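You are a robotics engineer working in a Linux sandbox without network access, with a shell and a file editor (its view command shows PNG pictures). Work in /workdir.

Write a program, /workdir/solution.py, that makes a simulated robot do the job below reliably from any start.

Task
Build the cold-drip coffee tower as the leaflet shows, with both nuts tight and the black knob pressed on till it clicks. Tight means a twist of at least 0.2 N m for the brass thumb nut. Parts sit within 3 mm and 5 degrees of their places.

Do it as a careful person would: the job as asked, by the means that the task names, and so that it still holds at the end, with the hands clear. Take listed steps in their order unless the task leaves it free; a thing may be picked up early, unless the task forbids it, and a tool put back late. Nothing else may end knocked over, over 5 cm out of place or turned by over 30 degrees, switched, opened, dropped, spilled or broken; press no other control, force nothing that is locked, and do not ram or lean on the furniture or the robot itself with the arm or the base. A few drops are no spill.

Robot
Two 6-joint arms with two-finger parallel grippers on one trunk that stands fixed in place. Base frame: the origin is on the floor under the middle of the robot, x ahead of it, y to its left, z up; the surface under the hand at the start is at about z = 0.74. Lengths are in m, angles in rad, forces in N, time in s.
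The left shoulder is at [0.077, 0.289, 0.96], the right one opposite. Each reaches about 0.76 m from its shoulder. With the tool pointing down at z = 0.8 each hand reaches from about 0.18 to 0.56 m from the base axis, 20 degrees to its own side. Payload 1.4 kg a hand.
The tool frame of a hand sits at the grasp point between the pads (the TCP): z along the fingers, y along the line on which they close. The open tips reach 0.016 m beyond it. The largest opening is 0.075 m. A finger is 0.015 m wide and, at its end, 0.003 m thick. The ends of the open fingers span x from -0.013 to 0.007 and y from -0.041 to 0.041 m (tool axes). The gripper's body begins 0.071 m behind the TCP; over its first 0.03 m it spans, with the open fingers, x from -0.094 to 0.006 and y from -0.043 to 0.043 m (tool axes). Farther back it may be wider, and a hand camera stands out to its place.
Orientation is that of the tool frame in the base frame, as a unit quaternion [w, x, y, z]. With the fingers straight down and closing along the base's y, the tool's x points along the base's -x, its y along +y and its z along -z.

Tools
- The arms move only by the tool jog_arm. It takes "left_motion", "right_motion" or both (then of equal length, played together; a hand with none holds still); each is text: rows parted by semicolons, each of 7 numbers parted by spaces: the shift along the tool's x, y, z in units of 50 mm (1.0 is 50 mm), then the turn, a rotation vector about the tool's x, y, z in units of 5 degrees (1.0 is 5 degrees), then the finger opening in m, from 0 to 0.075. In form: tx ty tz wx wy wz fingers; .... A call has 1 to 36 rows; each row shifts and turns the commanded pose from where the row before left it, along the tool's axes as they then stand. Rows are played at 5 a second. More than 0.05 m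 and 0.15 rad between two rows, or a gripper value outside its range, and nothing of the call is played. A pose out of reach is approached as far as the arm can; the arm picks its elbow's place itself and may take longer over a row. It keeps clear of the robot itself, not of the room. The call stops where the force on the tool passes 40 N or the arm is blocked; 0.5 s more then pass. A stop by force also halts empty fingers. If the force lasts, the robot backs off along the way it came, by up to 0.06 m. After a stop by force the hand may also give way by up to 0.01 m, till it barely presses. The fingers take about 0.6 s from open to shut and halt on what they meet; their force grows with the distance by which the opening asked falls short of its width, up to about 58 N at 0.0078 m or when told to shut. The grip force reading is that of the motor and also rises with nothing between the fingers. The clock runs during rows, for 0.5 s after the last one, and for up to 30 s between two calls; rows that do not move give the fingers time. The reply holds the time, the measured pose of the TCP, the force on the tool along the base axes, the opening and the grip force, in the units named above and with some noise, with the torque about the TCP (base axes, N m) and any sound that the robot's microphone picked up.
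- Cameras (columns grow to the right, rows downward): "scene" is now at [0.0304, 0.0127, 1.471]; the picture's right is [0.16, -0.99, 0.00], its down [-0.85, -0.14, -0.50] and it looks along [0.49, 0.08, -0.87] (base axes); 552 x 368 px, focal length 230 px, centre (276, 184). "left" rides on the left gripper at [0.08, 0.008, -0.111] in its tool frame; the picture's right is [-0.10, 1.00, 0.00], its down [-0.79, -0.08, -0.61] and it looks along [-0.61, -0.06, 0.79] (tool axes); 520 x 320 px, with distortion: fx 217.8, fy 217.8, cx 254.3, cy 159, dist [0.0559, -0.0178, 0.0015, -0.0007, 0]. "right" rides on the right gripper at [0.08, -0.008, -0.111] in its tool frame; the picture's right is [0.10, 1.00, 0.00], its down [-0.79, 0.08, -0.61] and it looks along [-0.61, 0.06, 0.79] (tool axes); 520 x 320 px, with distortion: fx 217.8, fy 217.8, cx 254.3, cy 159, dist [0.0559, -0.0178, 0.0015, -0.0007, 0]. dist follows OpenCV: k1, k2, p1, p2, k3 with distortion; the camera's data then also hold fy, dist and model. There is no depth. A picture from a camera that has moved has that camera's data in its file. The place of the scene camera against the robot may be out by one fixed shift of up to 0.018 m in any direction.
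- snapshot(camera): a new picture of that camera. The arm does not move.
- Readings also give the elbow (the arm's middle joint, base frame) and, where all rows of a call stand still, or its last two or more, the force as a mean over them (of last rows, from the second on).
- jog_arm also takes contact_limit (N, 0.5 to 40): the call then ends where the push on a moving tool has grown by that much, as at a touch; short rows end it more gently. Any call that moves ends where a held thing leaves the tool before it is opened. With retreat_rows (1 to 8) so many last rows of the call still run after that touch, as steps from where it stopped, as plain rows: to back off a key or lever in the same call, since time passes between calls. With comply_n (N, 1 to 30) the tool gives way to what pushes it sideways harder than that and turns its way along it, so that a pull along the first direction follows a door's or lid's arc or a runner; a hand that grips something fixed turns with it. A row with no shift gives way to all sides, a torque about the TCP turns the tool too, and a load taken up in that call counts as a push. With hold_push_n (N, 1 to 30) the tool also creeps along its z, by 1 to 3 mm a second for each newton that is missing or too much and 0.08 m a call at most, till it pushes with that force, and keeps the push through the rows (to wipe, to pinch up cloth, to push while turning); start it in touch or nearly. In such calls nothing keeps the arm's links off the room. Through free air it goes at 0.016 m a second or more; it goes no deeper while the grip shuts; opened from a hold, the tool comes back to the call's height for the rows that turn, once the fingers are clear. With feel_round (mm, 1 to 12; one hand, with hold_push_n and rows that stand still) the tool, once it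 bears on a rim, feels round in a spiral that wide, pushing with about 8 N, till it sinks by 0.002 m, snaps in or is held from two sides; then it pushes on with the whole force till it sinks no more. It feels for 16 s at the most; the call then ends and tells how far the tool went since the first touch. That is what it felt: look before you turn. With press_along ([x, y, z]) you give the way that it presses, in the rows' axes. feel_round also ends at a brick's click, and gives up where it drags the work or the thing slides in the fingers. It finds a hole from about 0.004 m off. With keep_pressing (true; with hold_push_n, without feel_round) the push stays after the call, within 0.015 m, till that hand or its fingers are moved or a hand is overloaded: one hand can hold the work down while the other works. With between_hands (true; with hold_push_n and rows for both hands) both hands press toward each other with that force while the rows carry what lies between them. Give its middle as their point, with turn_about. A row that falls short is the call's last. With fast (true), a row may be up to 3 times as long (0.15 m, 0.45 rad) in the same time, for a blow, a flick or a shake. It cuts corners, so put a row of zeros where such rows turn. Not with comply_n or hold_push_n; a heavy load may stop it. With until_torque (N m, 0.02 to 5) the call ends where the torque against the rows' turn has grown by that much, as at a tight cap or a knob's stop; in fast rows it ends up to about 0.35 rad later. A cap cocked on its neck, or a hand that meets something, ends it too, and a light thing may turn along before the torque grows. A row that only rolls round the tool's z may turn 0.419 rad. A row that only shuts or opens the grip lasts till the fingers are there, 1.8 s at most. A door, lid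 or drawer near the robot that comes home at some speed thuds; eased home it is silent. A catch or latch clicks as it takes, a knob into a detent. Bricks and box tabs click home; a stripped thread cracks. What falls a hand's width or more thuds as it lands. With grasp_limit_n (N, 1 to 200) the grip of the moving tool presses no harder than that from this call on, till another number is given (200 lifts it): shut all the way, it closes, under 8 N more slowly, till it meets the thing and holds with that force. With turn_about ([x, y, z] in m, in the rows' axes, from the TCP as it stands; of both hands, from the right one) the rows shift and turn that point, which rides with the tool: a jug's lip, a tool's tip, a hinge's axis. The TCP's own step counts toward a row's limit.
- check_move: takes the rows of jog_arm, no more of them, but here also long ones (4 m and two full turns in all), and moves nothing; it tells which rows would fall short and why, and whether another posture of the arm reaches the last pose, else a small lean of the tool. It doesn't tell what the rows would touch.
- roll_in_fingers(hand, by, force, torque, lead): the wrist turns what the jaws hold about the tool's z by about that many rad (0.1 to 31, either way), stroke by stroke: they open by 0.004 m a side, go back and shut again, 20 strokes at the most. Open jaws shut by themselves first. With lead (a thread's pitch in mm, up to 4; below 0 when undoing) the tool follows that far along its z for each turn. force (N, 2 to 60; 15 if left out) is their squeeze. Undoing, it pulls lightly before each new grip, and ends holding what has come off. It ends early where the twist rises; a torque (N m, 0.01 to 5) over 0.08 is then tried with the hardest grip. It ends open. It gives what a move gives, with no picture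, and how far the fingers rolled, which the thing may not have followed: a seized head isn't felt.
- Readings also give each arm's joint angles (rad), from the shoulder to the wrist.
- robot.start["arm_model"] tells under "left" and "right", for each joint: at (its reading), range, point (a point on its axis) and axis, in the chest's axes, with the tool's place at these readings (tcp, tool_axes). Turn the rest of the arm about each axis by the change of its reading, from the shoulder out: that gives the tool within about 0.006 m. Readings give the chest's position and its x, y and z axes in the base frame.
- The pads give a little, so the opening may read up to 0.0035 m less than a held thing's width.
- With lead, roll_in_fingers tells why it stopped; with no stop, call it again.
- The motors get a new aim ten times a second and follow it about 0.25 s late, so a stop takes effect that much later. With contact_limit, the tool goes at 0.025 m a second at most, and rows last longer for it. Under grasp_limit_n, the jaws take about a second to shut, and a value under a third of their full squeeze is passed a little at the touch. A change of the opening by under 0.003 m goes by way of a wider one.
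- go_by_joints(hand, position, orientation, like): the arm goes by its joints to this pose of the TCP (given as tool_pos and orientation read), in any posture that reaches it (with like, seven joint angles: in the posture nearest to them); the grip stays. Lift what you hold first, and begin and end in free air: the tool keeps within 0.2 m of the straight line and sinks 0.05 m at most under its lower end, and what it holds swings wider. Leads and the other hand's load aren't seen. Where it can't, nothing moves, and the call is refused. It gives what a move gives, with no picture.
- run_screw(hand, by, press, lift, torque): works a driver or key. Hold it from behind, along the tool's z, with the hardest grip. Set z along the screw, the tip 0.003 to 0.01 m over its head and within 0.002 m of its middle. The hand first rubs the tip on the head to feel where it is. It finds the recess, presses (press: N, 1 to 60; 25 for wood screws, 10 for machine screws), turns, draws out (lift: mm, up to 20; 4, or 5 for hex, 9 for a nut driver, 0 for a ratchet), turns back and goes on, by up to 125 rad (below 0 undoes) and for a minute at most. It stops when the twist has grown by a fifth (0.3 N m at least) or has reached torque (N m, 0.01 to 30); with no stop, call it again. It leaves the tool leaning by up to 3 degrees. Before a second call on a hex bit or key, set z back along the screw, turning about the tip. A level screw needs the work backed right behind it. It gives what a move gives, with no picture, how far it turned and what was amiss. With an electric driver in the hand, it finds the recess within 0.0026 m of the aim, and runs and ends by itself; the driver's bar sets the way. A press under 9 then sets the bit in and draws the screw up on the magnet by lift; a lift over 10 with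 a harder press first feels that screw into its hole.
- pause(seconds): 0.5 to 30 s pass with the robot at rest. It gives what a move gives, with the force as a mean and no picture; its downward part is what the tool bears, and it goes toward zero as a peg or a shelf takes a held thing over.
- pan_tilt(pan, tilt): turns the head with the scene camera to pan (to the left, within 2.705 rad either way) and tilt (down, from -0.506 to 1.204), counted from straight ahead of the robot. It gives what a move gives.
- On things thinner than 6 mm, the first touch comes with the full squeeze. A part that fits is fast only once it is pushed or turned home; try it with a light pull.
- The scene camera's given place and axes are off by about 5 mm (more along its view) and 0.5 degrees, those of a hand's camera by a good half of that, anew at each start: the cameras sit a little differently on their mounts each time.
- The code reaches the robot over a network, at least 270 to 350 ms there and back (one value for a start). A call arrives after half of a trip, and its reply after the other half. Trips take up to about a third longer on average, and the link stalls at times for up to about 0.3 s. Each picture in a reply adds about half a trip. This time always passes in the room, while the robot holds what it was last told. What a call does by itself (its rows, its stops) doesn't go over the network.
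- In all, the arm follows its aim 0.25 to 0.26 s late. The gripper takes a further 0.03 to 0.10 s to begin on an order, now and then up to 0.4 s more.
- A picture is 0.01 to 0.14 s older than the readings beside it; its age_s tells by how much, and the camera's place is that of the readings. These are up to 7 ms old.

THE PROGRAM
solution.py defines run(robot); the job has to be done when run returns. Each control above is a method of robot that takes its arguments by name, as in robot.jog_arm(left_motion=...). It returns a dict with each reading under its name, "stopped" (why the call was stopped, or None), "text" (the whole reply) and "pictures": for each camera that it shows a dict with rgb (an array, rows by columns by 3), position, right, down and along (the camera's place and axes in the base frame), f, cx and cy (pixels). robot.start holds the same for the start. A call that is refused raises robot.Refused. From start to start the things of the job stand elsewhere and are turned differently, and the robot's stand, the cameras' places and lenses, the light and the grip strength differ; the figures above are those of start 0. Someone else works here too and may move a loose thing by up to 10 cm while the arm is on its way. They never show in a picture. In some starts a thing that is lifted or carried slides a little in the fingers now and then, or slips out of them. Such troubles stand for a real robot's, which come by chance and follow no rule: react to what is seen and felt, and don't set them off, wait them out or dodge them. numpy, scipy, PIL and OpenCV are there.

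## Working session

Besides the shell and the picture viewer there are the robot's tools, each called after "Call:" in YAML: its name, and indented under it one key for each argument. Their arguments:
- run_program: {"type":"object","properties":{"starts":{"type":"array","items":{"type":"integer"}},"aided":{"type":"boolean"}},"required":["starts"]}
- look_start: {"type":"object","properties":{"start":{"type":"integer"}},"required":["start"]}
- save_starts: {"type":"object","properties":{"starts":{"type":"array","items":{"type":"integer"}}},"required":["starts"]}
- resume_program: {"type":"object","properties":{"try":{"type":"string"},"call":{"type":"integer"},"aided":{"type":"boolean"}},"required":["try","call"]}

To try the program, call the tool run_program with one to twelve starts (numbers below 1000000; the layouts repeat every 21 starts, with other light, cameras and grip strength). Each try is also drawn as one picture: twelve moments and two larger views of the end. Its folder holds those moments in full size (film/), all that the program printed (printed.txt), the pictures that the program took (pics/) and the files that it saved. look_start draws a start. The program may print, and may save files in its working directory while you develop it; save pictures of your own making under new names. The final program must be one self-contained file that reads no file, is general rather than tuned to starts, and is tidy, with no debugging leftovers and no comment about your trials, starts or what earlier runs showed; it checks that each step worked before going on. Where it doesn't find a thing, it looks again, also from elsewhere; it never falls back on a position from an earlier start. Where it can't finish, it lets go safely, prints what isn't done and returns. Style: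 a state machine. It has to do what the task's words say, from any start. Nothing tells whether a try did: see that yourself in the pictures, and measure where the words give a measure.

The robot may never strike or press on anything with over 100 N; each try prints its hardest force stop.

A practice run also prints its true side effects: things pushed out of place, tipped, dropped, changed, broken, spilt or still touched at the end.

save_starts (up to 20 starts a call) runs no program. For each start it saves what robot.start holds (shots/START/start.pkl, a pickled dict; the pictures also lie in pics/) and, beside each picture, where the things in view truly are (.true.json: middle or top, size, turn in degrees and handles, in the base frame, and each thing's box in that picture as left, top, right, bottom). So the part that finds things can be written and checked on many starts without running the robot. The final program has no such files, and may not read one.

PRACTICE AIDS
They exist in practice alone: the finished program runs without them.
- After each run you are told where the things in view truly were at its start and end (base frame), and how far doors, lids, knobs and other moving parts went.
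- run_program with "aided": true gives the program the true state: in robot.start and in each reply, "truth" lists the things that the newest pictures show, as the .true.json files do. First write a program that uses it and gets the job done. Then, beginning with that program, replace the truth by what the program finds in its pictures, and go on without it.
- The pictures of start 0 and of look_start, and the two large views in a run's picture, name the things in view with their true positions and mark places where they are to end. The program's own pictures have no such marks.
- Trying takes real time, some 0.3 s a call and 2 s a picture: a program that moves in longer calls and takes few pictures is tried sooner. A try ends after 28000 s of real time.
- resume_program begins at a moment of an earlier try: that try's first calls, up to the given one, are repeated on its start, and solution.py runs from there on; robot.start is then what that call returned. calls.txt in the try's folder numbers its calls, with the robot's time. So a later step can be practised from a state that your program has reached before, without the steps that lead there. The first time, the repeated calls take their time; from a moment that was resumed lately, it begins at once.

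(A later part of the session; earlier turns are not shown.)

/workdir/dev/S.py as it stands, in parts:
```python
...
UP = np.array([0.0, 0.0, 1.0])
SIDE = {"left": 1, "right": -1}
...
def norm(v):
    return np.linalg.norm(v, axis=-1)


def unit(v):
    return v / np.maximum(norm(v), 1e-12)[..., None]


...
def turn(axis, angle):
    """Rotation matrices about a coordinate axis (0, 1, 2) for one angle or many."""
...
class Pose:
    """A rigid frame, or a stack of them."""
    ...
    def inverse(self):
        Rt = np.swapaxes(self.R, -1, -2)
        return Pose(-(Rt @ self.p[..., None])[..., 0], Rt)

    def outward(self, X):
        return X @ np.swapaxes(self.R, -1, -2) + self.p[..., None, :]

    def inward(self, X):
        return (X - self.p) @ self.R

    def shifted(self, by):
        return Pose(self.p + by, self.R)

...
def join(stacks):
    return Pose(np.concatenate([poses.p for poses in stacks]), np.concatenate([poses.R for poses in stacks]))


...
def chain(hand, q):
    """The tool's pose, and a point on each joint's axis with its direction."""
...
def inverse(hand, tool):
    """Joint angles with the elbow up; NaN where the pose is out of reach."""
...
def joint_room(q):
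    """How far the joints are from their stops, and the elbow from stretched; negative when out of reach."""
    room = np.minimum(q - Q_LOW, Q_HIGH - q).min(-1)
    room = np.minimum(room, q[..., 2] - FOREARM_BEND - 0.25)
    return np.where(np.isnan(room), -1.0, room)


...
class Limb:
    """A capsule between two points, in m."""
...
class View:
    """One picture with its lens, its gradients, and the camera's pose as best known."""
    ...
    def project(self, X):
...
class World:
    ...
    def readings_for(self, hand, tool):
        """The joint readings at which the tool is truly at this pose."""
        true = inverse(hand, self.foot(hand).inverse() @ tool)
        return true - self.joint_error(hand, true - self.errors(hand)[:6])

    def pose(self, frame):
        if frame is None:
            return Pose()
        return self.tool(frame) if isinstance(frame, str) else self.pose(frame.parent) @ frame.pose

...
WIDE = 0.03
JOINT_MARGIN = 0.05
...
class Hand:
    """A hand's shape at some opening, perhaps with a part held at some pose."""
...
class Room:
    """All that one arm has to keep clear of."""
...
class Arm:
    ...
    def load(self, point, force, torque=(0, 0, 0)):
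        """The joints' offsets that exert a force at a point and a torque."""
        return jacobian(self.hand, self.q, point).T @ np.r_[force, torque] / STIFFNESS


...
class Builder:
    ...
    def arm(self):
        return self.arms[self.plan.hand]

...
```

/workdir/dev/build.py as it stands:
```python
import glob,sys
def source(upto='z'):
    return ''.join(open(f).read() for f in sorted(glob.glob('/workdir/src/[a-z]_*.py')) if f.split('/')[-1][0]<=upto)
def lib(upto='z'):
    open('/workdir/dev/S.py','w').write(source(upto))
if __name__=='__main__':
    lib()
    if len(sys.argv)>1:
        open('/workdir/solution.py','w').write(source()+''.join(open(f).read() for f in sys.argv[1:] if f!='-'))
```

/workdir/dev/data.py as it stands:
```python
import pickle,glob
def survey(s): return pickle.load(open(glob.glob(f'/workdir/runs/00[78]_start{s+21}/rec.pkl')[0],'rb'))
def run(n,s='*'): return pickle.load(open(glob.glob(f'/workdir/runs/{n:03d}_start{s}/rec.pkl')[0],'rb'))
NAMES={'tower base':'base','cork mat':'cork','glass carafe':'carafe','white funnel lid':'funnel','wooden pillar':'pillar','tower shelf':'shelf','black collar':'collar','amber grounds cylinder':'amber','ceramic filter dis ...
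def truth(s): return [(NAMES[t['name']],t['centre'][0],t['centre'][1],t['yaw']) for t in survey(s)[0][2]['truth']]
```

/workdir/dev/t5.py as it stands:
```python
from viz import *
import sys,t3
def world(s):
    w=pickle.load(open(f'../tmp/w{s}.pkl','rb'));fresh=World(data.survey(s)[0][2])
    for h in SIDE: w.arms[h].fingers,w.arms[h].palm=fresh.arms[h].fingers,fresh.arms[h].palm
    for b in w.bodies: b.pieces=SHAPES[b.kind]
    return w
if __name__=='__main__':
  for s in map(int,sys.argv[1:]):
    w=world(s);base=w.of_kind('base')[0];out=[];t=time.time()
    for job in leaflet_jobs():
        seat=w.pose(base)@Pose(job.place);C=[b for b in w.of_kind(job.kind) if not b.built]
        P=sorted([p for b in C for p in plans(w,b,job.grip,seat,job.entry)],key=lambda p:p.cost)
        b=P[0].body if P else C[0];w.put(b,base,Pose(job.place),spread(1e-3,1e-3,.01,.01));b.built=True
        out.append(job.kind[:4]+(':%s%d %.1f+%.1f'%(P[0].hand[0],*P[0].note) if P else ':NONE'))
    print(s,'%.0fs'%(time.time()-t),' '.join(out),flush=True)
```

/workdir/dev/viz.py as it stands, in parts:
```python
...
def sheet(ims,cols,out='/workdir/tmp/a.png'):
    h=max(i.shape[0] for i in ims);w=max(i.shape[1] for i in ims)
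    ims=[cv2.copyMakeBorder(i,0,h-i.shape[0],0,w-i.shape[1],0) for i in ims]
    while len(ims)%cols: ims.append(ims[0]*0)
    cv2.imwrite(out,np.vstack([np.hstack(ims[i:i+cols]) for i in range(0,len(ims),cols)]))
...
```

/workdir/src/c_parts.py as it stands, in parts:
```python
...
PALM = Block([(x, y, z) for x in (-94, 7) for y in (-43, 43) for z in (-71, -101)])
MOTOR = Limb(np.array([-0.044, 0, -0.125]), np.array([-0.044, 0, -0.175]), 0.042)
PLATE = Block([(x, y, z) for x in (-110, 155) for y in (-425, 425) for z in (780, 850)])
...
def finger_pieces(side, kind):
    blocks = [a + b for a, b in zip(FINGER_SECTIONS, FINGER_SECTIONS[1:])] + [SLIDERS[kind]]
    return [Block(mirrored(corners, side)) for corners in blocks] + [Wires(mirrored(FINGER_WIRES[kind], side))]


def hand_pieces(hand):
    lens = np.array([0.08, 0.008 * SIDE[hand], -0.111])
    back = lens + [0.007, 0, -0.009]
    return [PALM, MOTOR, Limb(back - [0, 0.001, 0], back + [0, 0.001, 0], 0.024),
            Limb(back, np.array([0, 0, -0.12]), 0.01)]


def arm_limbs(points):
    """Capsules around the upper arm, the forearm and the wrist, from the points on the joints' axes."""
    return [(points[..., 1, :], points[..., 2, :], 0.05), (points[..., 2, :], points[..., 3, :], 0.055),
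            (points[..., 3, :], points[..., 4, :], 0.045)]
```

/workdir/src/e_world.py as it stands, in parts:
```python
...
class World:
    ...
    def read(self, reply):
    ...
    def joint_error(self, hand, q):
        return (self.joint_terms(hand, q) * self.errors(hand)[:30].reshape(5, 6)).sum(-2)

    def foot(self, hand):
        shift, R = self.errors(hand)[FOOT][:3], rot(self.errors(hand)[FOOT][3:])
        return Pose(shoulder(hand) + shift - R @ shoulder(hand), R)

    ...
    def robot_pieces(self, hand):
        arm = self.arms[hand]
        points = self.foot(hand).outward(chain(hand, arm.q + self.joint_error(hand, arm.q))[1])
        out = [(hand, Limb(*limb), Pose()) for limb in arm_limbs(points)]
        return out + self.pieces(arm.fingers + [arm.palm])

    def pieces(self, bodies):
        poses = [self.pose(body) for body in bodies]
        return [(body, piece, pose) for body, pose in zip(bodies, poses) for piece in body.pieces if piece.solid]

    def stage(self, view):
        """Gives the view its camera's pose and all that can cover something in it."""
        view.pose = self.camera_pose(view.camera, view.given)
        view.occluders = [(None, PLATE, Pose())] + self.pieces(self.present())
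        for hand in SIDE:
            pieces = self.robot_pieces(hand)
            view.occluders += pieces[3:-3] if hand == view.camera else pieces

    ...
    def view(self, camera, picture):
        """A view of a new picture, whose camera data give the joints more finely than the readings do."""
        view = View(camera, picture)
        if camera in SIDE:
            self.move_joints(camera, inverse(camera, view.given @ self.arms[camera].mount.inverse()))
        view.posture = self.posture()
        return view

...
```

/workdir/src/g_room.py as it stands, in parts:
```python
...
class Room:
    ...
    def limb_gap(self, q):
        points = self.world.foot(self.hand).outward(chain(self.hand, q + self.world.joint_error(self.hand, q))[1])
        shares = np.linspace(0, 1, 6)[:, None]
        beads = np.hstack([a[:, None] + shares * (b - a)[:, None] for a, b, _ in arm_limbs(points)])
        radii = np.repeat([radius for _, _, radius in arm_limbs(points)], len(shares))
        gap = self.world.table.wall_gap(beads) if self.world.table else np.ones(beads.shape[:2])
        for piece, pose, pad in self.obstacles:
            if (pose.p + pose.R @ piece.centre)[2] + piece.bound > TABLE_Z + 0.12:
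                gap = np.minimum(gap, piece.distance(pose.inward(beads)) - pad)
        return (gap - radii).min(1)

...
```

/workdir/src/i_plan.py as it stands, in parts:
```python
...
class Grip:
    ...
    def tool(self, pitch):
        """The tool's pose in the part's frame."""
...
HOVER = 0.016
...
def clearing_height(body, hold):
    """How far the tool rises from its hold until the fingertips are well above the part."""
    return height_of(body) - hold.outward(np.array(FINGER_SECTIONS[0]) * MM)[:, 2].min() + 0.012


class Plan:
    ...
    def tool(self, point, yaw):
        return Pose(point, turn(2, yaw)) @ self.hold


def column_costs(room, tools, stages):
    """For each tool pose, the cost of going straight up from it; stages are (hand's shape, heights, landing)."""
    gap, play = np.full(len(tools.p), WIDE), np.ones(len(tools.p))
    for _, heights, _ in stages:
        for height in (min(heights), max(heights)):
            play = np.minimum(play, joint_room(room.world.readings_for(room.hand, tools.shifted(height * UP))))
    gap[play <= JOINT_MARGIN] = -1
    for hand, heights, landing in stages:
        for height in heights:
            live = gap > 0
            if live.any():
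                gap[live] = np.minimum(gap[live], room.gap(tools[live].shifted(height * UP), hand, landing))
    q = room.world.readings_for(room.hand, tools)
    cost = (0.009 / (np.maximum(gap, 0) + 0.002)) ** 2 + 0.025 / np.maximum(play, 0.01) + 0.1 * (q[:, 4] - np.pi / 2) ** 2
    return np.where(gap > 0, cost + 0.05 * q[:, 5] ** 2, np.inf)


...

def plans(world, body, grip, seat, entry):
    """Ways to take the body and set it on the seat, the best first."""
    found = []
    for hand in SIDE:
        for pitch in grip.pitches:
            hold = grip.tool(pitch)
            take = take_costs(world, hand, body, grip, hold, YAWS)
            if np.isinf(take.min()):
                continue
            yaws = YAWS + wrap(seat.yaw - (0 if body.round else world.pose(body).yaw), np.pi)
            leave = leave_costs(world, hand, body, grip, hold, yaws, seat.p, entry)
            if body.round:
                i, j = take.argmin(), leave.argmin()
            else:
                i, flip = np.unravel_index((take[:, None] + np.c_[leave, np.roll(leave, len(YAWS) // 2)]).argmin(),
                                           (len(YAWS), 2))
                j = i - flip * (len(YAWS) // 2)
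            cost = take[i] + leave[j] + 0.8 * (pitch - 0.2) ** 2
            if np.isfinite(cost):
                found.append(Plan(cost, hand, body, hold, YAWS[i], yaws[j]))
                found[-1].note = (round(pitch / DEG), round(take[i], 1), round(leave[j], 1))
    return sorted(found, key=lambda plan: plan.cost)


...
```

Call:
run_program:
  starts: [24]
  aided: true

```text
start 24: the program ran to its end; ended at 73 s after 38 calls; force stops 0; side effects: none; picture: runs/014_start24/film.png
truly, at the start (base frame, m): tower base middle [0.439, 0.087, 0.857], turned -88.0 degrees; cork mat middle [0.323, 0.045, 0.745], turned -76.0 degrees; glass carafe middle [0.394, -0.055, 0.769], turned -83.0 degrees; white funnel lid middle [0.287, -0.057, 0.747], turned -86.0 degrees; wooden pillar middle [0.495, -0.066, 0.793], turned -101.0 degrees; wooden pillar middle [0.486, -0.113, 0.793], turned -101.0 degrees; wooden pillar middle [0.542, -0.075, 0.793], turned -101.0 degrees; wooden pillar middle [0.533, -0.122, 0.793], turned -101.0 degrees; tower shelf middle [0.591, 0.052, 0.745], turned -83.0 degrees; black collar middle [0.312, 0.141, 0.748], turned -36.0 degrees; tower shelf middle [0.588, 0.28, 0.745], turned 76.0 degrees; black collar middle [0.284, 0.28, 0.748], turned -178.0 degrees; amber grounds cylinder middle [0.448, 0.419, 0.773], turned -38.0 degrees; ceramic filter disc middle [0.492, 0.234, 0.761], turned 171.0 degrees; steel drip dish middle [0.347, 0.364, 0.747], turned 8.0 degrees; blue water flask middle [0.379, 0.245, 0.779], turned -170.0 degrees
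truly, at the end (base frame, m): tower base middle [0.439, 0.087, 0.857], turned -88.0 degrees; cork mat middle [0.323, 0.045, 0.745], turned -76.0 degrees; glass carafe middle [0.394, -0.055, 0.769], turned -83.0 degrees; white funnel lid middle [0.287, -0.057, 0.747], turned -86.0 degrees; wooden pillar middle [0.495, -0.066, 0.793], turned -101.0 degrees; wooden pillar middle [0.486, -0.113, 0.793], turned -101.0 degrees; wooden pillar middle [0.542, -0.075, 0.793], turned -101.0 degrees; wooden pillar middle [0.533, -0.122, 0.793], turned -101.0 degrees; tower shelf middle [0.591, 0.052, 0.745], turned -83.0 degrees; black collar middle [0.312, 0.141, 0.748], turned -36.0 degrees; tower shelf middle [0.588, 0.28, 0.745], turned 76.0 degrees; black collar middle [0.284, 0.28, 0.748], turned -178.0 degrees; amber grounds cylinder middle [0.448, 0.419, 0.773], turned -38.0 degrees; ceramic filter disc middle [0.492, 0.234, 0.761], turned 171.0 degrees; steel drip dish middle [0.347, 0.364, 0.747], turned 8.0 degrees; blue water flask middle [0.379, 0.245, 0.779], turned -170.0 degrees
```

```bash
cd /workdir/dev; cat ../runs/014_start24/log.txt | cut -c1-100; cat > wr.py <<'EOF'
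from viz import *
V=pickle.load(open('../runs/014_start24/V.pkl','rb'));ims=[]
for c,rgb,p,(P,R),A in V:
    v=View(c,{**p,'rgb':rgb});v.pose=Pose(P,R);fp,fR,q=A['left'];tool,pts,axes=chain('left',q);F=Pose(fp,fR);pts=F.outward(pts)
    k=3;im=cv2.resize(rgb[:,:,::-1],None,fx=k,fy=k,interpolation=cv2.INTER_CUBIC);im=(255*(im/255.)**.7).astype(np.uint8)
    uv=lambda X:tuple(((v.project(X)+.5)*k).astype(int))
    for a,b_ in zip(pts[1:],[*pts[2:],(F@tool).p]): cv2.line(im,uv(a),uv(b_),(0,0,255),1)
    for i in (3,4): cv2.line(im,uv(pts[i]-.05*fR@axes[i]),uv(pts[i]+.05*fR@axes[i]),(0,255,0),1)
    cx,cy=uv(pts[4]);h=int(k*v.focal*.19/v.pose.inward(pts[4])[2]);im=cv2.getRectSubPix(im,(2*h,2*h),(float(cx),float(cy)));im=cv2.resize(im,(500,500))
    ims.append(im if c=='scene' else im[::-1,::-1].copy());print(c,q)
sheet(ims[:9],3)
sheet(ims[9:] or ims,3,'../tmp/b.png')
EOF
python3 wr.py
```

```text
18 38 125 -5 0.36 no clear route for the right arm
18 38 125 -5 0.42 no clear route for the right arm
18 38 125 -5 0.30 no clear route for the right arm
20 41 90 25 0.36 no clear route for the right arm
20 41 90 25 0.42 no clear route for the right arm
20 41 90 25 0.30 no clear route for the right arm
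24 48 125 -5 0.36 no clear route for the right arm
24 48 125 -5 0.42 no clear route for the right arm
24 48 125 -5 0.30 no clear route for the right arm
26 51 90 25 0.36 no clear route for the right arm
26 51 90 25 0.42 no clear route for the right arm
26 51 90 25 0.30 no clear route for the right arm
30 58 125 -5 0.36 no clear route for the right arm
30 58 125 -5 0.42 no clear route for the right arm
30 58 125 -5 0.30 no clear route for the right arm
32 62 90 25 0.36 no clear route for the right arm
32 62 90 25 0.42 no clear route for the right arm
32 62 90 25 0.30 no clear route for the right arm
36 70 125 -5 0.36 no clear route for the right arm
36 70 125 -5 0.42 no clear route for the right arm
36 70 125 -5 0.30 no clear route for the right arm
38 73 90 25 0.36 no clear route for the right arm
38 73 90 25 0.42 no clear route for the right arm
38 73 90 25 0.30 no clear route for the right arm
38 73 END real 84 cpu 9
scene [0.41 0.06 2.09 0.99 1.56 0.22]
right [0.41 0.07 2.09 0.99 1.56 0.23]
right [0.41 0.06 2.09 0.99 1.56 0.23]
scene [ 0.59  0.    2.14  0.99  1.57 -0.79]
right [ 0.59  0.    2.14  0.99  1.57 -0.8 ]
right [ 0.59  0.    2.14  0.98  1.57 -0.8 ]
scene [ 0.37 -0.48  2.46  0.37  1.59  0.  ]
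right [ 0.37 -0.48  2.47  0.36  1.59  0.01]
right [ 0.37 -0.48  2.47  0.36  1.59  0.01]
scene [0.1  0.05 2.11 0.98 1.58 0.97]
right [0.1  0.05 2.11 0.99 1.57 0.98]
right [0.1  0.05 2.11 0.99 1.57 0.98]
```

View /workdir/tmp/a.png

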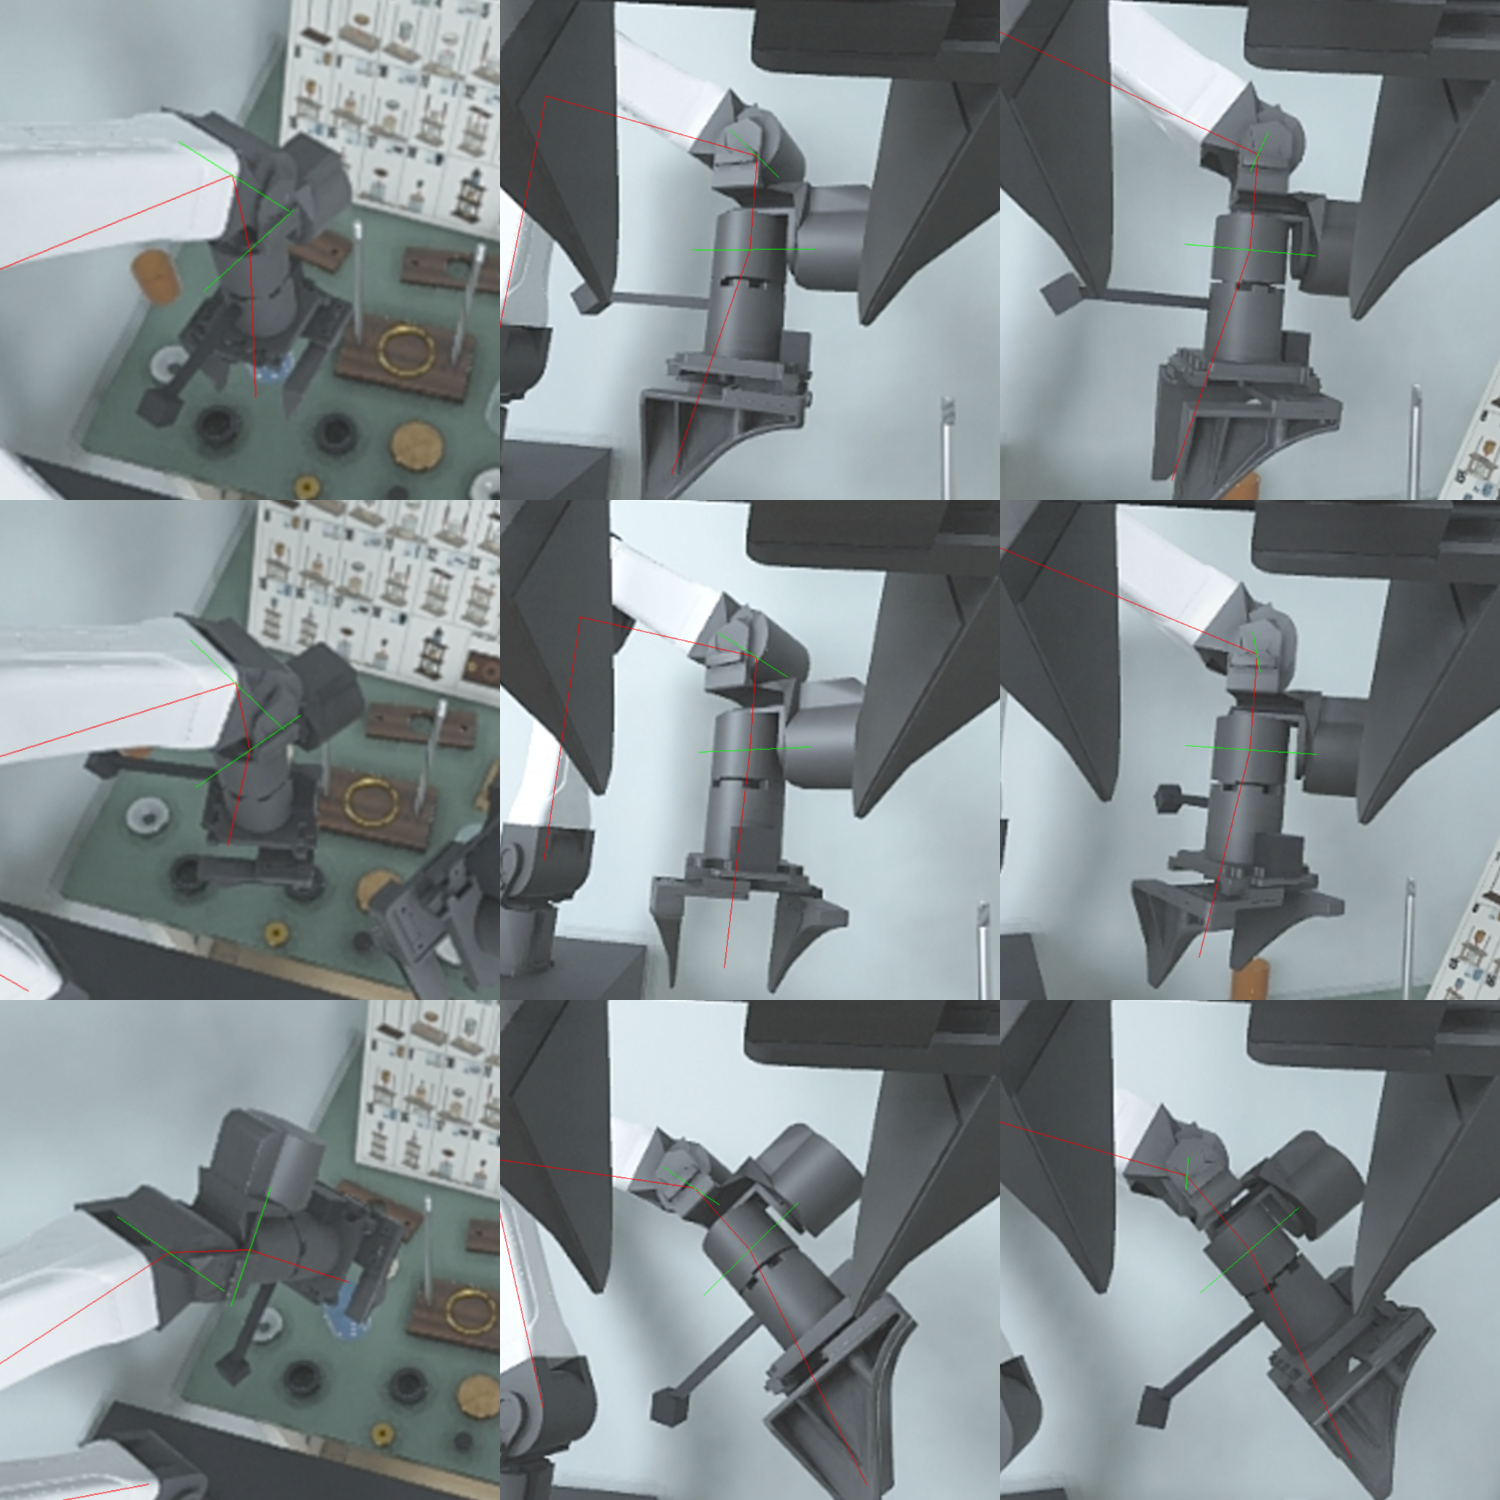

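```bash
cd /workdir/dev; python3 - <<'EOF'
p='../src/c_parts.py';s=open(p).read()
i=s.index('def arm_limbs')
s=s[:i]+'''def arm_limbs(hand, q):
    """Capsules (a, b, radius) around the upper arm, the forearm and the wrist with its motors."""
    _, points, axes = chain(hand, q)
    base, elbow, wrist, neck = (points[..., i, :] for i in (1, 2, 3, 4))
    across, outward = axes[..., 3, :], SIDE[hand] * axes[..., 4, :]
    knee = elbow + 0.05 * np.cross(unit(wrist - elbow), across)
    motor = neck + 0.062 * outward
    return [(base, elbow, 0.055), (elbow, knee, 0.055), (knee, wrist + 0.1 * (knee - wrist), 0.046),
            (wrist - 0.02 * across, wrist + 0.02 * across, 0.036), (wrist, neck, 0.036),
            (motor, motor + 0.3 * (wrist - neck), 0.042)]
'''
s=s.replace("MOTOR = Limb(np.array([-0.044, 0, -0.125]), np.array([-0.044, 0, -0.175]), 0.042)","MOTOR = Limb(np.array([-0.044, 0, -0.11]), np.array([-0.044, 0, -0.18]), 0.033)")
s=s.replace("back + [0, 0.001, 0], 0.024)","back + [0, 0.001, 0], 0.021)")
open(p,'w').write(s)
p='../src/e_world.py';s=open(p).read()
s=s.replace("""        points = self.foot(hand).outward(chain(hand, arm.q + self.joint_error(hand, arm.q))[1])
        out = [(hand, Limb(*limb), Pose()) for limb in arm_limbs(points)]
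""","""        out = [(hand, Limb(*limb), self.foot(hand)) for limb in arm_limbs(hand, arm.q + self.joint_error(hand, arm.q))]
""")
s=s.replace("view.occluders += pieces[3:-3] if hand == view.camera else pieces","view.occluders += [entry for entry in pieces if hand != view.camera or not isinstance(entry[1], Limb)]")
open(p,'w').write(s)
p='../src/g_room.py';s=open(p).read()
s=s.replace("""        points = self.world.foot(self.hand).outward(chain(self.hand, q + self.world.joint_error(self.hand, q))[1])
        shares = np.linspace(0, 1, 6)[:, None]
        beads = np.hstack([a[:, None] + shares * (b - a)[:, None] for a, b, _ in arm_limbs(points)])
        radii = np.repeat([radius for _, _, radius in arm_limbs(points)], len(shares))
""","""        limbs = arm_limbs(self.hand, q + self.world.joint_error(self.hand, q))
        counts = [int(norm(b - a)[0] / 0.035) + 2 for a, b, _ in limbs]
        beads = self.world.foot(self.hand).outward(
            np.hstack([np.linspace(a, b, count, axis=1) for (a, b, _), count in zip(limbs, counts)]))
        radii = np.repeat([radius for _, _, radius in limbs], counts)
""")
open(p,'w').write(s)
EOF
python3 build.py; cat > wr.py <<'EOF'
from viz import *
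V=pickle.load(open('../runs/014_start24/V.pkl','rb'));ims=[]
for c,rgb,p,(P,R),A in V:
    v=View(c,{**p,'rgb':rgb});v.pose=Pose(P,R);fp,fR,q=A['left'];tool,pts,axes=chain('left',q);F=Pose(fp,fR);pts=F.outward(pts)
    k=3;im=cv2.resize(rgb[:,:,::-1],None,fx=k,fy=k,interpolation=cv2.INTER_CUBIC);im=(255*(im/255.)**.7).astype(np.uint8)
    uv=lambda X:tuple(((v.project(X)+.5)*k).astype(int))
    S_=unit(np.random.randn(300,3))
    def hull(X,col):
        X=X[v.pose.inward(X)[:,2]>.03]
        if len(X)>2: cv2.polylines(im,[cv2.convexHull(((v.project(X)+.5)*k).astype(np.int32))],True,col,1)
    for a,b_,r in arm_limbs('left',q): hull(F.outward(np.vstack([a+r*S_,b_+r*S_])),(0,0,255))
    for pc in hand_pieces('left'): hull((F@tool).outward(pc.v if isinstance(pc,Block) else np.vstack([pc.a+pc.radius*S_,pc.a+pc.run+pc.radius*S_])),(0,255,0))
    for sd in (1,-1):
        for pc in finger_pieces(sd,'slider' if sd==1 else 'plain')[:-1]: hull((F@tool).outward(pc.v+[0,sd*.0374,0]),(255,255,0))
    cx,cy=uv(pts[4]);h=int(k*v.focal*.22/v.pose.inward(pts[4])[2]);im=cv2.getRectSubPix(im,(2*h,2*h),(float(cx),float(cy)));im=cv2.resize(im,(500,500),interpolation=cv2.INTER_AREA)
    ims.append(im if c=='scene' else im[::-1,::-1].copy())
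sheet([ims[i] for i in (0,1,4,6,7,11)],3)
EOF
python3 wr.py
```

```text
(no output)
```

View /workdir/tmp/a.png

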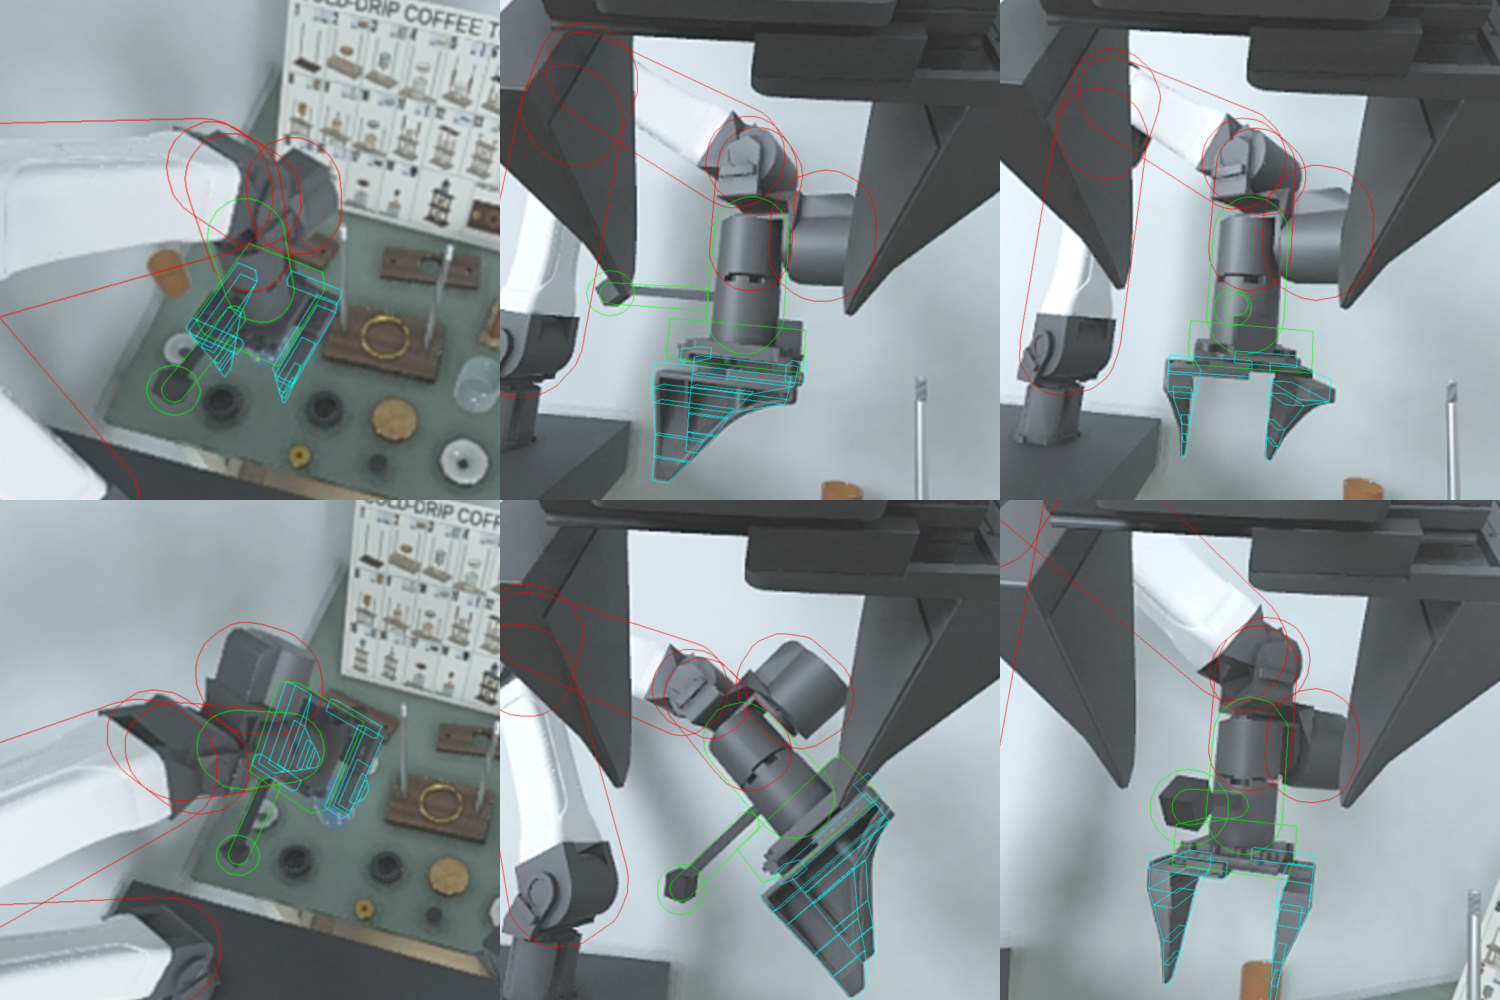

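```bash
cd /workdir/dev; python3 - <<'EOF'
p='../src/c_parts.py';s=open(p).read()
s=s.replace("""(wrist, neck, 0.036),
            (motor, motor + 0.3 * (wrist - neck), 0.042)]""","""(wrist, neck, 0.036),
            (motor, motor + 0.3 * (wrist - neck), 0.042), (wrist, motor, 0.036)]""")
open(p,'w').write(s)
p='../src/i_plan.py';s=open(p).read()
i=s.index('def column_costs');j=s.index('def plans(')
s=s[:i]+'''def least_gap(room, tools, hand, shifts, gap, landing=False):
    """Lessens each gap that is still open to the least one at these shifts of the tool."""
    gap = gap.copy()
    for shift in shifts:
        live = gap > 0
        if live.any():
            gap[live] = np.minimum(gap[live], room.gap(tools.shifted(shift)[live], hand, landing))
    return gap


def way_out_gap(room, tools, hand, gap):
    """The same for the best of some straight ways up and back from each pose."""
    back, best = np.cross(tools.R[..., 1], -UP), 0 * gap - 1
    for rise in (np.pi / 2, 0.9, 0.1):
        along = np.cos(rise) * back + np.sin(rise) * UP
        wanted = np.where(best < np.minimum(gap, 0.012), gap, -1)
        first = least_gap(room, tools, hand, [0.035 * along, 0.07 * along], wanted)
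        out = room.gap(tools.shifted(0.07 * along), hand) >= 0.02 if (first > 0).any() else False
        rest = least_gap(room, tools, hand, [0.1 * along, 0.13 * along], np.where(out, -1, first))
        best = np.maximum(best, np.where(out, first, rest))
    return best


def column_costs(room, tools, stages):
    """For each tool pose, the cost of going straight up and then away; stages are (hand's shape, heights, landing)."""
    gap, play = np.full(len(tools.p), WIDE), np.ones(len(tools.p))
    for _, heights, _ in stages:
        for height in (min(heights), max(heights)):
            play = np.minimum(play, joint_room(room.world.readings_for(room.hand, tools.shifted(height * UP))))
    gap[play <= JOINT_MARGIN] = -1
    for hand, heights, landing in stages:
        gap = least_gap(room, tools, hand, np.outer(heights, UP), gap, landing)
    gap = way_out_gap(room, tools.shifted(heights[-1] * UP), hand, gap)
    q = room.world.readings_for(room.hand, tools)
    cost = (0.009 / (np.maximum(gap, 0) + 0.002)) ** 2 + 0.025 / np.maximum(play, 0.01) + 0.1 * (q[:, 4] - np.pi / 2) ** 2
    return np.where(gap > 0, cost + 0.05 * q[:, 5] ** 2, np.inf)


def steps_up(height):
    return np.linspace(0, height, int(height / 0.02) + 2)


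def take_costs(world, hand, body, grip, hold, yaws):
    tools = Pose(world.pose(body).p, turn(2, yaws)) @ hold
    clear = clearing_height(body, hold)
    empty, full = Hand(world, hand, grip.opening), Hand(world, hand, grip.width, body, hold.inverse())
    return column_costs(Room(world, hand, [body], alone=True), tools,
                        [(empty, steps_up(clear), True), (full, [grip.lift], False), (empty, [clear], False)])


def leave_costs(world, hand, body, grip, hold, yaws, seat, entry):
    tools = Pose(seat, turn(2, yaws)) @ hold
    empty = Hand(world, hand, grip.release)
    top = max(entry + HOVER, clearing_height(body, hold))
    return column_costs(Room(world, hand, [body], alone=True), tools, [(empty, steps_up(top), True)])


'''+s[j:]
open(p,'w').write(s)
EOF
python3 build.py; (python3 t5.py 0 1 2 3 4 5 6 7 8 9 > ../tmp/o1.txt 2>&1 & python3 t5.py 10 11 12 13 14 15 16 17 18 19 > ../tmp/o2.txt 2>&1; wait); cat ../tmp/o1.txt ../tmp/o2.txt | python3 -c "
import sys,re
for l in sys.stdin:
    t=l.split(None,2)
    if not t[0].isdigit(): print(l,end='');continue
    J=re.findall(r'(\w+):(NONE|(\w\-?\d+) ([\d.]+)\+([\d.]+))',t[2])
    print(t[0],t[1],' '.join(k+':'+a for i,(k,a,h,c1,c2) in enumerate(J) if i<3 or a=='NONE' or float(c1)+float(c2)>3))
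"
```

```text
0 52s cork:l15 0.2+5.1 cara:l60 0.6+1.6 funn:l15 0.1+3.3
1 61s cork:r-10 0.4+2.6 cara:r60 0.7+1.8 funn:l15 0.7+3.3 dish:l-10 11.2+0.5
2 53s cork:l15 0.2+6.7 cara:l60 0.7+1.7 funn:l10 0.2+4.1 filt:l45 0.6+3.2 nut:NONE
3 54s cork:l15 0.2+5.1 cara:l60 0.6+1.6 funn:l15 0.1+3.3 ambe:NONE
4 51s cork:l15 0.2+5.1 cara:l60 0.6+1.6 funn:l15 0.1+3.3
5 45s cork:l10 0.2+6.7 cara:l60 0.6+1.9 funn:l30 0.2+4.0 coll:NONE
6 41s cork:l15 0.2+5.1 cara:l60 0.6+1.6 funn:l15 0.1+3.3 dish:NONE
7 53s cork:l10 0.2+6.6 cara:l60 0.6+1.5 funn:l15 0.1+3.3
8 53s cork:l10 0.2+6.6 cara:l60 0.6+1.6 funn:l15 0.1+3.3
9 46s cork:l10 0.2+6.7 cara:l60 0.6+1.7 funn:l15 0.1+3.3
10 52s cork:l15 0.2+5.1 cara:l60 0.6+1.7 funn:l15 0.1+3.3 dish:NONE
11 60s cork:l-10 0.2+2.3 cara:l60 0.6+1.7 funn:r20 0.3+3.3
12 53s cork:l15 0.2+5.1 cara:l60 0.6+1.6 funn:l15 0.7+3.3 filt:l45 8.2+3.2
13 41s cork:l15 0.2+6.6 cara:r60 0.6+1.8 funn:l15 0.1+4.0
14 52s cork:l10 0.2+5.1 cara:l60 0.6+1.6 funn:l15 0.1+3.3
15 44s cork:l20 0.3+6.6 cara:l60 0.6+1.8 funn:l15 0.1+4.0 filt:l45 2.9+3.2
16 50s cork:l15 0.2+5.1 cara:l60 0.6+1.6 funn:l15 0.1+3.3
17 52s cork:l15 0.2+5.1 cara:l60 0.6+1.6 funn:l15 0.1+3.3
18 47s cork:l-10 0.3+2.5 cara:r60 0.6+1.7 funn:l20 0.3+3.4
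19 41s cork:l20 0.2+5.1 cara:l60 0.6+1.6 funn:l20 0.1+3.3 shel:l30 6.6+0.4
```

```bash
cd /workdir/dev; echo "UNTIL=lambda b,s: s=='choose' and b.jobs[12].body is not None" > x.py; python3 build.py harness.py x.py
```

```text
(no output)
```

Call:
run_program:
  starts: [22,23,24]
  aided: true

```text
start 22: the program ran to its end; ended at 77 s after 37 calls; force stops 0; side effects: ct mat is still touched; picture: runs/015_start22/film.png
truly, at the start (base frame, m): tower base middle [0.366, 0.067, 0.857], turned -101.0 degrees; cork mat middle [0.235, 0.088, 0.745], turned -81.0 degrees; glass carafe middle [0.354, -0.156, 0.769], turned -77.0 degrees; white funnel lid middle [0.238, -0.046, 0.747], turned -79.0 degrees; wooden pillar middle [0.489, -0.069, 0.793], turned -81.0 degrees; wooden pillar middle [0.496, -0.117, 0.793], turned -81.0 degrees; wooden pillar middle [0.536, -0.062, 0.793], turned -81.0 degrees; wooden pillar middle [0.544, -0.109, 0.793], turned -81.0 degrees; tower shelf middle [0.483, 0.073, 0.745], turned -94.0 degrees; black collar middle [0.25, 0.182, 0.748], turned 81.0 degrees; tower shelf middle [0.502, 0.266, 0.745], turned -73.0 degrees; black collar middle [0.215, 0.28, 0.748], turned 39.0 degrees; amber grounds cylinder middle [0.373, 0.257, 0.773], turned -168.0 degrees; ceramic filter disc middle [0.294, 0.251, 0.761], turned 180.0 degrees; steel drip dish middle [0.223, 0.376, 0.747], turned -90.0 degrees; blue water flask middle [0.394, 0.372, 0.779], turned -97.0 degrees
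truly, at the end (base frame, m): tower base middle [0.366, 0.067, 0.857], turned -101.0 degrees; cork mat middle [0.365, 0.069, 0.766], turned 58.0 degrees; glass carafe middle [0.354, -0.156, 0.769], turned -77.0 degrees; white funnel lid middle [0.238, -0.046, 0.747], turned -79.0 degrees; wooden pillar middle [0.489, -0.069, 0.793], turned -81.0 degrees; wooden pillar middle [0.496, -0.117, 0.793], turned -81.0 degrees; wooden pillar middle [0.536, -0.062, 0.793], turned -81.0 degrees; wooden pillar middle [0.544, -0.109, 0.793], turned -81.0 degrees; tower shelf middle [0.483, 0.073, 0.745], turned -94.0 degrees; black collar middle [0.25, 0.182, 0.748], turned 81.0 degrees; tower shelf middle [0.502, 0.266, 0.745], turned -73.0 degrees; black collar middle [0.215, 0.28, 0.748], turned 39.0 degrees; amber grounds cylinder middle [0.373, 0.257, 0.773], turned -168.0 degrees; ceramic filter disc middle [0.294, 0.251, 0.761], turned 180.0 degrees; steel drip dish middle [0.223, 0.376, 0.747], turned -90.0 degrees; blue water flask middle [0.394, 0.372, 0.779], turned -97.0 degrees
l last):
  File "solution.py", line 1963, in run
    state = b.step(state) if hasattr(b, 'step') else state()
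                                                     ~~~~~^^
  File "solution.py", line 1866, in lower
    raise Trouble("the part did not go in")
<run_path>.Trouble: the part did not go in

start 23: the program ran to its end; ended at 94 s after 36 calls; force stops 0; side effects: ct base is still touched; picture: runs/015_start23/film.png
truly, at the start (base frame, m): tower base middle [0.382, 0.078, 0.857], turned -95.0 degrees; cork mat middle [0.272, 0.096, 0.745], turned -72.0 degrees; glass carafe middle [0.384, -0.104, 0.769], turned -91.0 degrees; white funnel lid middle [0.269, -0.02, 0.747], turned -88.0 degrees; wooden pillar middle [0.478, -0.097, 0.793], turned -71.0 degrees; wooden pillar middle [0.494, -0.143, 0.793], turned -71.0 degrees; wooden pillar middle [0.523, -0.082, 0.793], turned -71.0 degrees; wooden pillar middle [0.539, -0.127, 0.793], turned -71.0 degrees; tower shelf middle [0.528, 0.055, 0.745], turned -78.0 degrees; black collar middle [0.216, 0.179, 0.748], turned -96.0 degrees; tower shelf middle [0.508, 0.244, 0.745], turned -70.0 degrees; black collar middle [0.215, 0.248, 0.748], turned -93.0 degrees; amber grounds cylinder middle [0.348, 0.275, 0.773], turned 58.0 degrees; ceramic filter disc middle [0.466, 0.387, 0.761], turned -107.0 degrees; steel drip dish middle [0.217, 0.336, 0.747], turned 90.0 degrees; blue water flask middle [0.291, 0.384, 0.779], turned -92.0 degrees
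truly, at the end (base frame, m): tower base middle [0.375, 0.081, 0.858], turned -95.0 degrees; cork mat middle [0.376, 0.082, 0.764], turned -30.0 degrees; glass carafe middle [0.384, -0.104, 0.769], turned -91.0 degrees; white funnel lid middle [0.269, -0.02, 0.747], turned -88.0 degrees; wooden pillar middle [0.478, -0.097, 0.793], turned -71.0 degrees; wooden pillar middle [0.494, -0.143, 0.793], turned -71.0 degrees; wooden pillar middle [0.523, -0.082, 0.793], turned -71.0 degrees; wooden pillar middle [0.539, -0.127, 0.793], turned -71.0 degrees; tower shelf middle [0.528, 0.055, 0.745], turned -78.0 degrees; black collar middle [0.216, 0.179, 0.748], turned -96.0 degrees; tower shelf middle [0.508, 0.244, 0.745], turned -70.0 degrees; black collar middle [0.215, 0.248, 0.748], turned -93.0 degrees; amber grounds cylinder middle [0.348, 0.275, 0.773], turned 58.0 degrees; steel drip dish middle [0.217, 0.336, 0.747], turned 90.0 degrees; brass valve needle middle [0.528, -0.169, 0.808], turned -71.0 degrees; wooden flask lid middle [0.252, -0.129, 0.746], turned -119.0 degrees
     ~~~~~^^
  File "solution.py", line 1802, in approach
    arm.travel(self.taking(clear + 0.008))
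    ~~~~~~~~~~^^^^^^^^^^^^^^^^^^^^^^^^^^^^
  File "solution.py", line 1435, in travel
    raise Trouble(f"no clear route for the {self.hand} arm")
<run_path>.Trouble: no clear route for the left arm

start 24: the program ran to its end; ended at 111 s after 42 calls; force stops 0; side effects: ct base is still touched; picture: runs/015_start24/film.png
truly, at the start (base frame, m): tower base middle [0.439, 0.087, 0.857], turned -88.0 degrees; cork mat middle [0.323, 0.045, 0.745], turned -76.0 degrees; glass carafe middle [0.394, -0.055, 0.769], turned -83.0 degrees; white funnel lid middle [0.287, -0.057, 0.747], turned -86.0 degrees; wooden pillar middle [0.495, -0.066, 0.793], turned -101.0 degrees; wooden pillar middle [0.486, -0.113, 0.793], turned -101.0 degrees; wooden pillar middle [0.542, -0.075, 0.793], turned -101.0 degrees; wooden pillar middle [0.533, -0.122, 0.793], turned -101.0 degrees; tower shelf middle [0.591, 0.052, 0.745], turned -83.0 degrees; black collar middle [0.312, 0.141, 0.748], turned -36.0 degrees; tower shelf middle [0.588, 0.28, 0.745], turned 76.0 degrees; black collar middle [0.284, 0.28, 0.748], turned -178.0 degrees; amber grounds cylinder middle [0.448, 0.419, 0.773], turned -38.0 degrees; ceramic filter disc middle [0.492, 0.234, 0.761], turned 171.0 degrees; steel drip dish middle [0.347, 0.364, 0.747], turned 8.0 degrees; blue water flask middle [0.379, 0.245, 0.779], turned -170.0 degrees
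truly, at the end (base frame, m): tower base middle [0.347, 0.001, 0.865], turned -138.0 degrees; cork mat middle [0.373, -0.026, 0.778], turned -84.0 degrees; glass carafe middle [0.412, -0.1, 0.769], turned -48.0 degrees; white funnel lid middle [0.272, -0.08, 0.747], turned -109.0 degrees; wooden pillar middle [0.495, -0.066, 0.793], turned -101.0 degrees; wooden pillar middle [0.486, -0.113, 0.793], turned -101.0 degrees; wooden pillar middle [0.542, -0.075, 0.793], turned -101.0 degrees; wooden pillar middle [0.533, -0.122, 0.793], turned -101.0 degrees; tower shelf middle [0.591, 0.052, 0.745], turned -83.0 degrees; black collar middle [0.312, 0.141, 0.748], turned -36.0 degrees; tower shelf middle [0.588, 0.28, 0.745], turned 76.0 degrees; black collar middle [0.284, 0.28, 0.748], turned -178.0 degrees; blue water flask middle [0.379, 0.245, 0.779], turned -170.0 degrees; brass valve needle middle [0.502, -0.153, 0.808], turned -101.0 degrees; wooden flask lid middle [0.306, -0.149, 0.746], turned -103.0 degrees; brass thumb nut middle [0.238, 0.153, 0.746], turned -4.0 degrees
 "solution.py", line 1963, in run
    state = b.step(state) if hasattr(b, 'step') else state()
                                                     ~~~~~^^
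  File "solution.py", line 1806, in approach
    raise Trouble("the part is not where it was")
<run_path>.Trouble: the part is not where it was
```

```bash
cd /workdir/dev; for s in 22 23 24; do grep -v '^  \|Traceback' ../runs/015_start$s/log.txt | cut -c1-150; done; python3 show.py 015_start24 26-42
```

```text
13 24 PLAN cork mat right (-10, np.float64(0.4), np.float64(2.6)) 30.00 168.84
16 38 approach 0.72 [ 8.9  5.4 18. ]
17 42 grasp miss [-0.  -2.1 -4.1]
18 43 grasp miss [-0.1  0.5  1.9]
19 44 grasp miss [-0.5 -2.7 -4.3]
21 48 width 58.90 15.9 [ 0.4 -0.6 -1.7]
26 63 carry 0.70 [-10.9  -6.6  38. ] [ 3.2  0.1 20.9] 2.36
30 68 align 0.68 [ 1.8  2.1 10.2] 0.77 [0.2 0.2 0.3]
31 71 align 0.68 [-0.7 -2.7  6.3] 0.46 [0.3 0.4 0.5]
32 72 align 0.68 [-0.5 -0.9  7. ] 0.22 [0.4 0.5 0.5]
33 73 align 0.68 [0.9 1.4 9.1] 0.37 [0.4 0.6 0.6]
35 76 lower [-1.   1.9  4.1] wanted -2.00 [-1.3 -1.6  2.6]
37 76 blocked [-0.1  2.2  3.6]
<run_path>.Trouble: the part did not go in

37 76 END real 106 cpu 16
13 24 PLAN cork mat left (15, np.float64(0.2), np.float64(5.1)) -48.00 -5.94
16 38 approach 0.78 [ 1.5  1.1 -1. ]
17 40 grasp miss [ 0.5  0.2 -1.5]
18 42 grasp miss [-0.9  0.4 -0.7]
19 44 width 58.90 16.7 [-0.   0.4 -0.5]
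24 59 carry 0.73 [-79.3   5.9 138.9] [ 5.  -0.2 19.9] 3.09
28 68 align 0.50 [ 1.4  0.  11.1] 0.41 [0.3 0.2 0.3]
29 71 align 0.50 [0.1 0.3 8.2] 0.13 [0.5 0.4 0.4]
30 73 lower [ 0.6 -0.4  1.9] wanted -2.00 [-0.9  0.9  4. ]
34 76 CHECK cork mat 0.66 [ 0.4  0.  -1.8] 2.32 [0.5 0.2 0.5]
34 76 PLAN carafe left (60, np.float64(0.7), np.float64(1.6)) -12.00 -6.17
36 94    REPLY ["left hand out of reach, approached as far as the arm can: row 1 (row 1: the arm can't take that pose from this posture; short by 0.0 
<run_path>.Trouble: no clear route for the left arm

36 94 END real 141 cpu 28
13 24 PLAN cork mat left (15, np.float64(0.2), np.float64(6.7)) -42.00 1.77
16 37 approach 0.75 [ 2.   3.5 -2.8]
17 40 grasp miss [ 0.  -0.  -2.7]
18 41 grasp miss [ 0.4  0.2 -0.2]
19 43 width 58.00 19.3 [ 0.1 -0.1 -0.4]
24 57 carry 0.74 [-77.5  -4.  140.8] [ 4.3  0.  20. ] 2.81
28 68 align 0.68 [ 3.1  0.6 12.9] 0.43 [0.3 0.2 0.2]
29 71 align 0.68 [ 3.8  0.1 10.3] 0.86 [0.4 0.5 0.3]
30 72 align 0.68 [2.  0.7 8.3] 0.30 [0.7 0.6 0.5]
31 73 align 0.68 [1.6 0.7 8.3] 0.23 [0.7 0.7 0.5]
33 76 lower [ 0.7 -0.5  2.2] wanted -2.00 [0.5 0.2 3. ]
37 80 CHECK cork mat 0.62 [ 0.5 -0.3 -0.3] 1.69 [0.5 0.2 0.5]
37 80 PLAN carafe left (60, np.float64(0.6), np.float64(1.7)) -48.00 1.54
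42 110 approach 0.19 [-17.7  24.9 -33. ]
<run_path>.Trouble: the part is not where it was

42 110 END real 165 cpu 27
```

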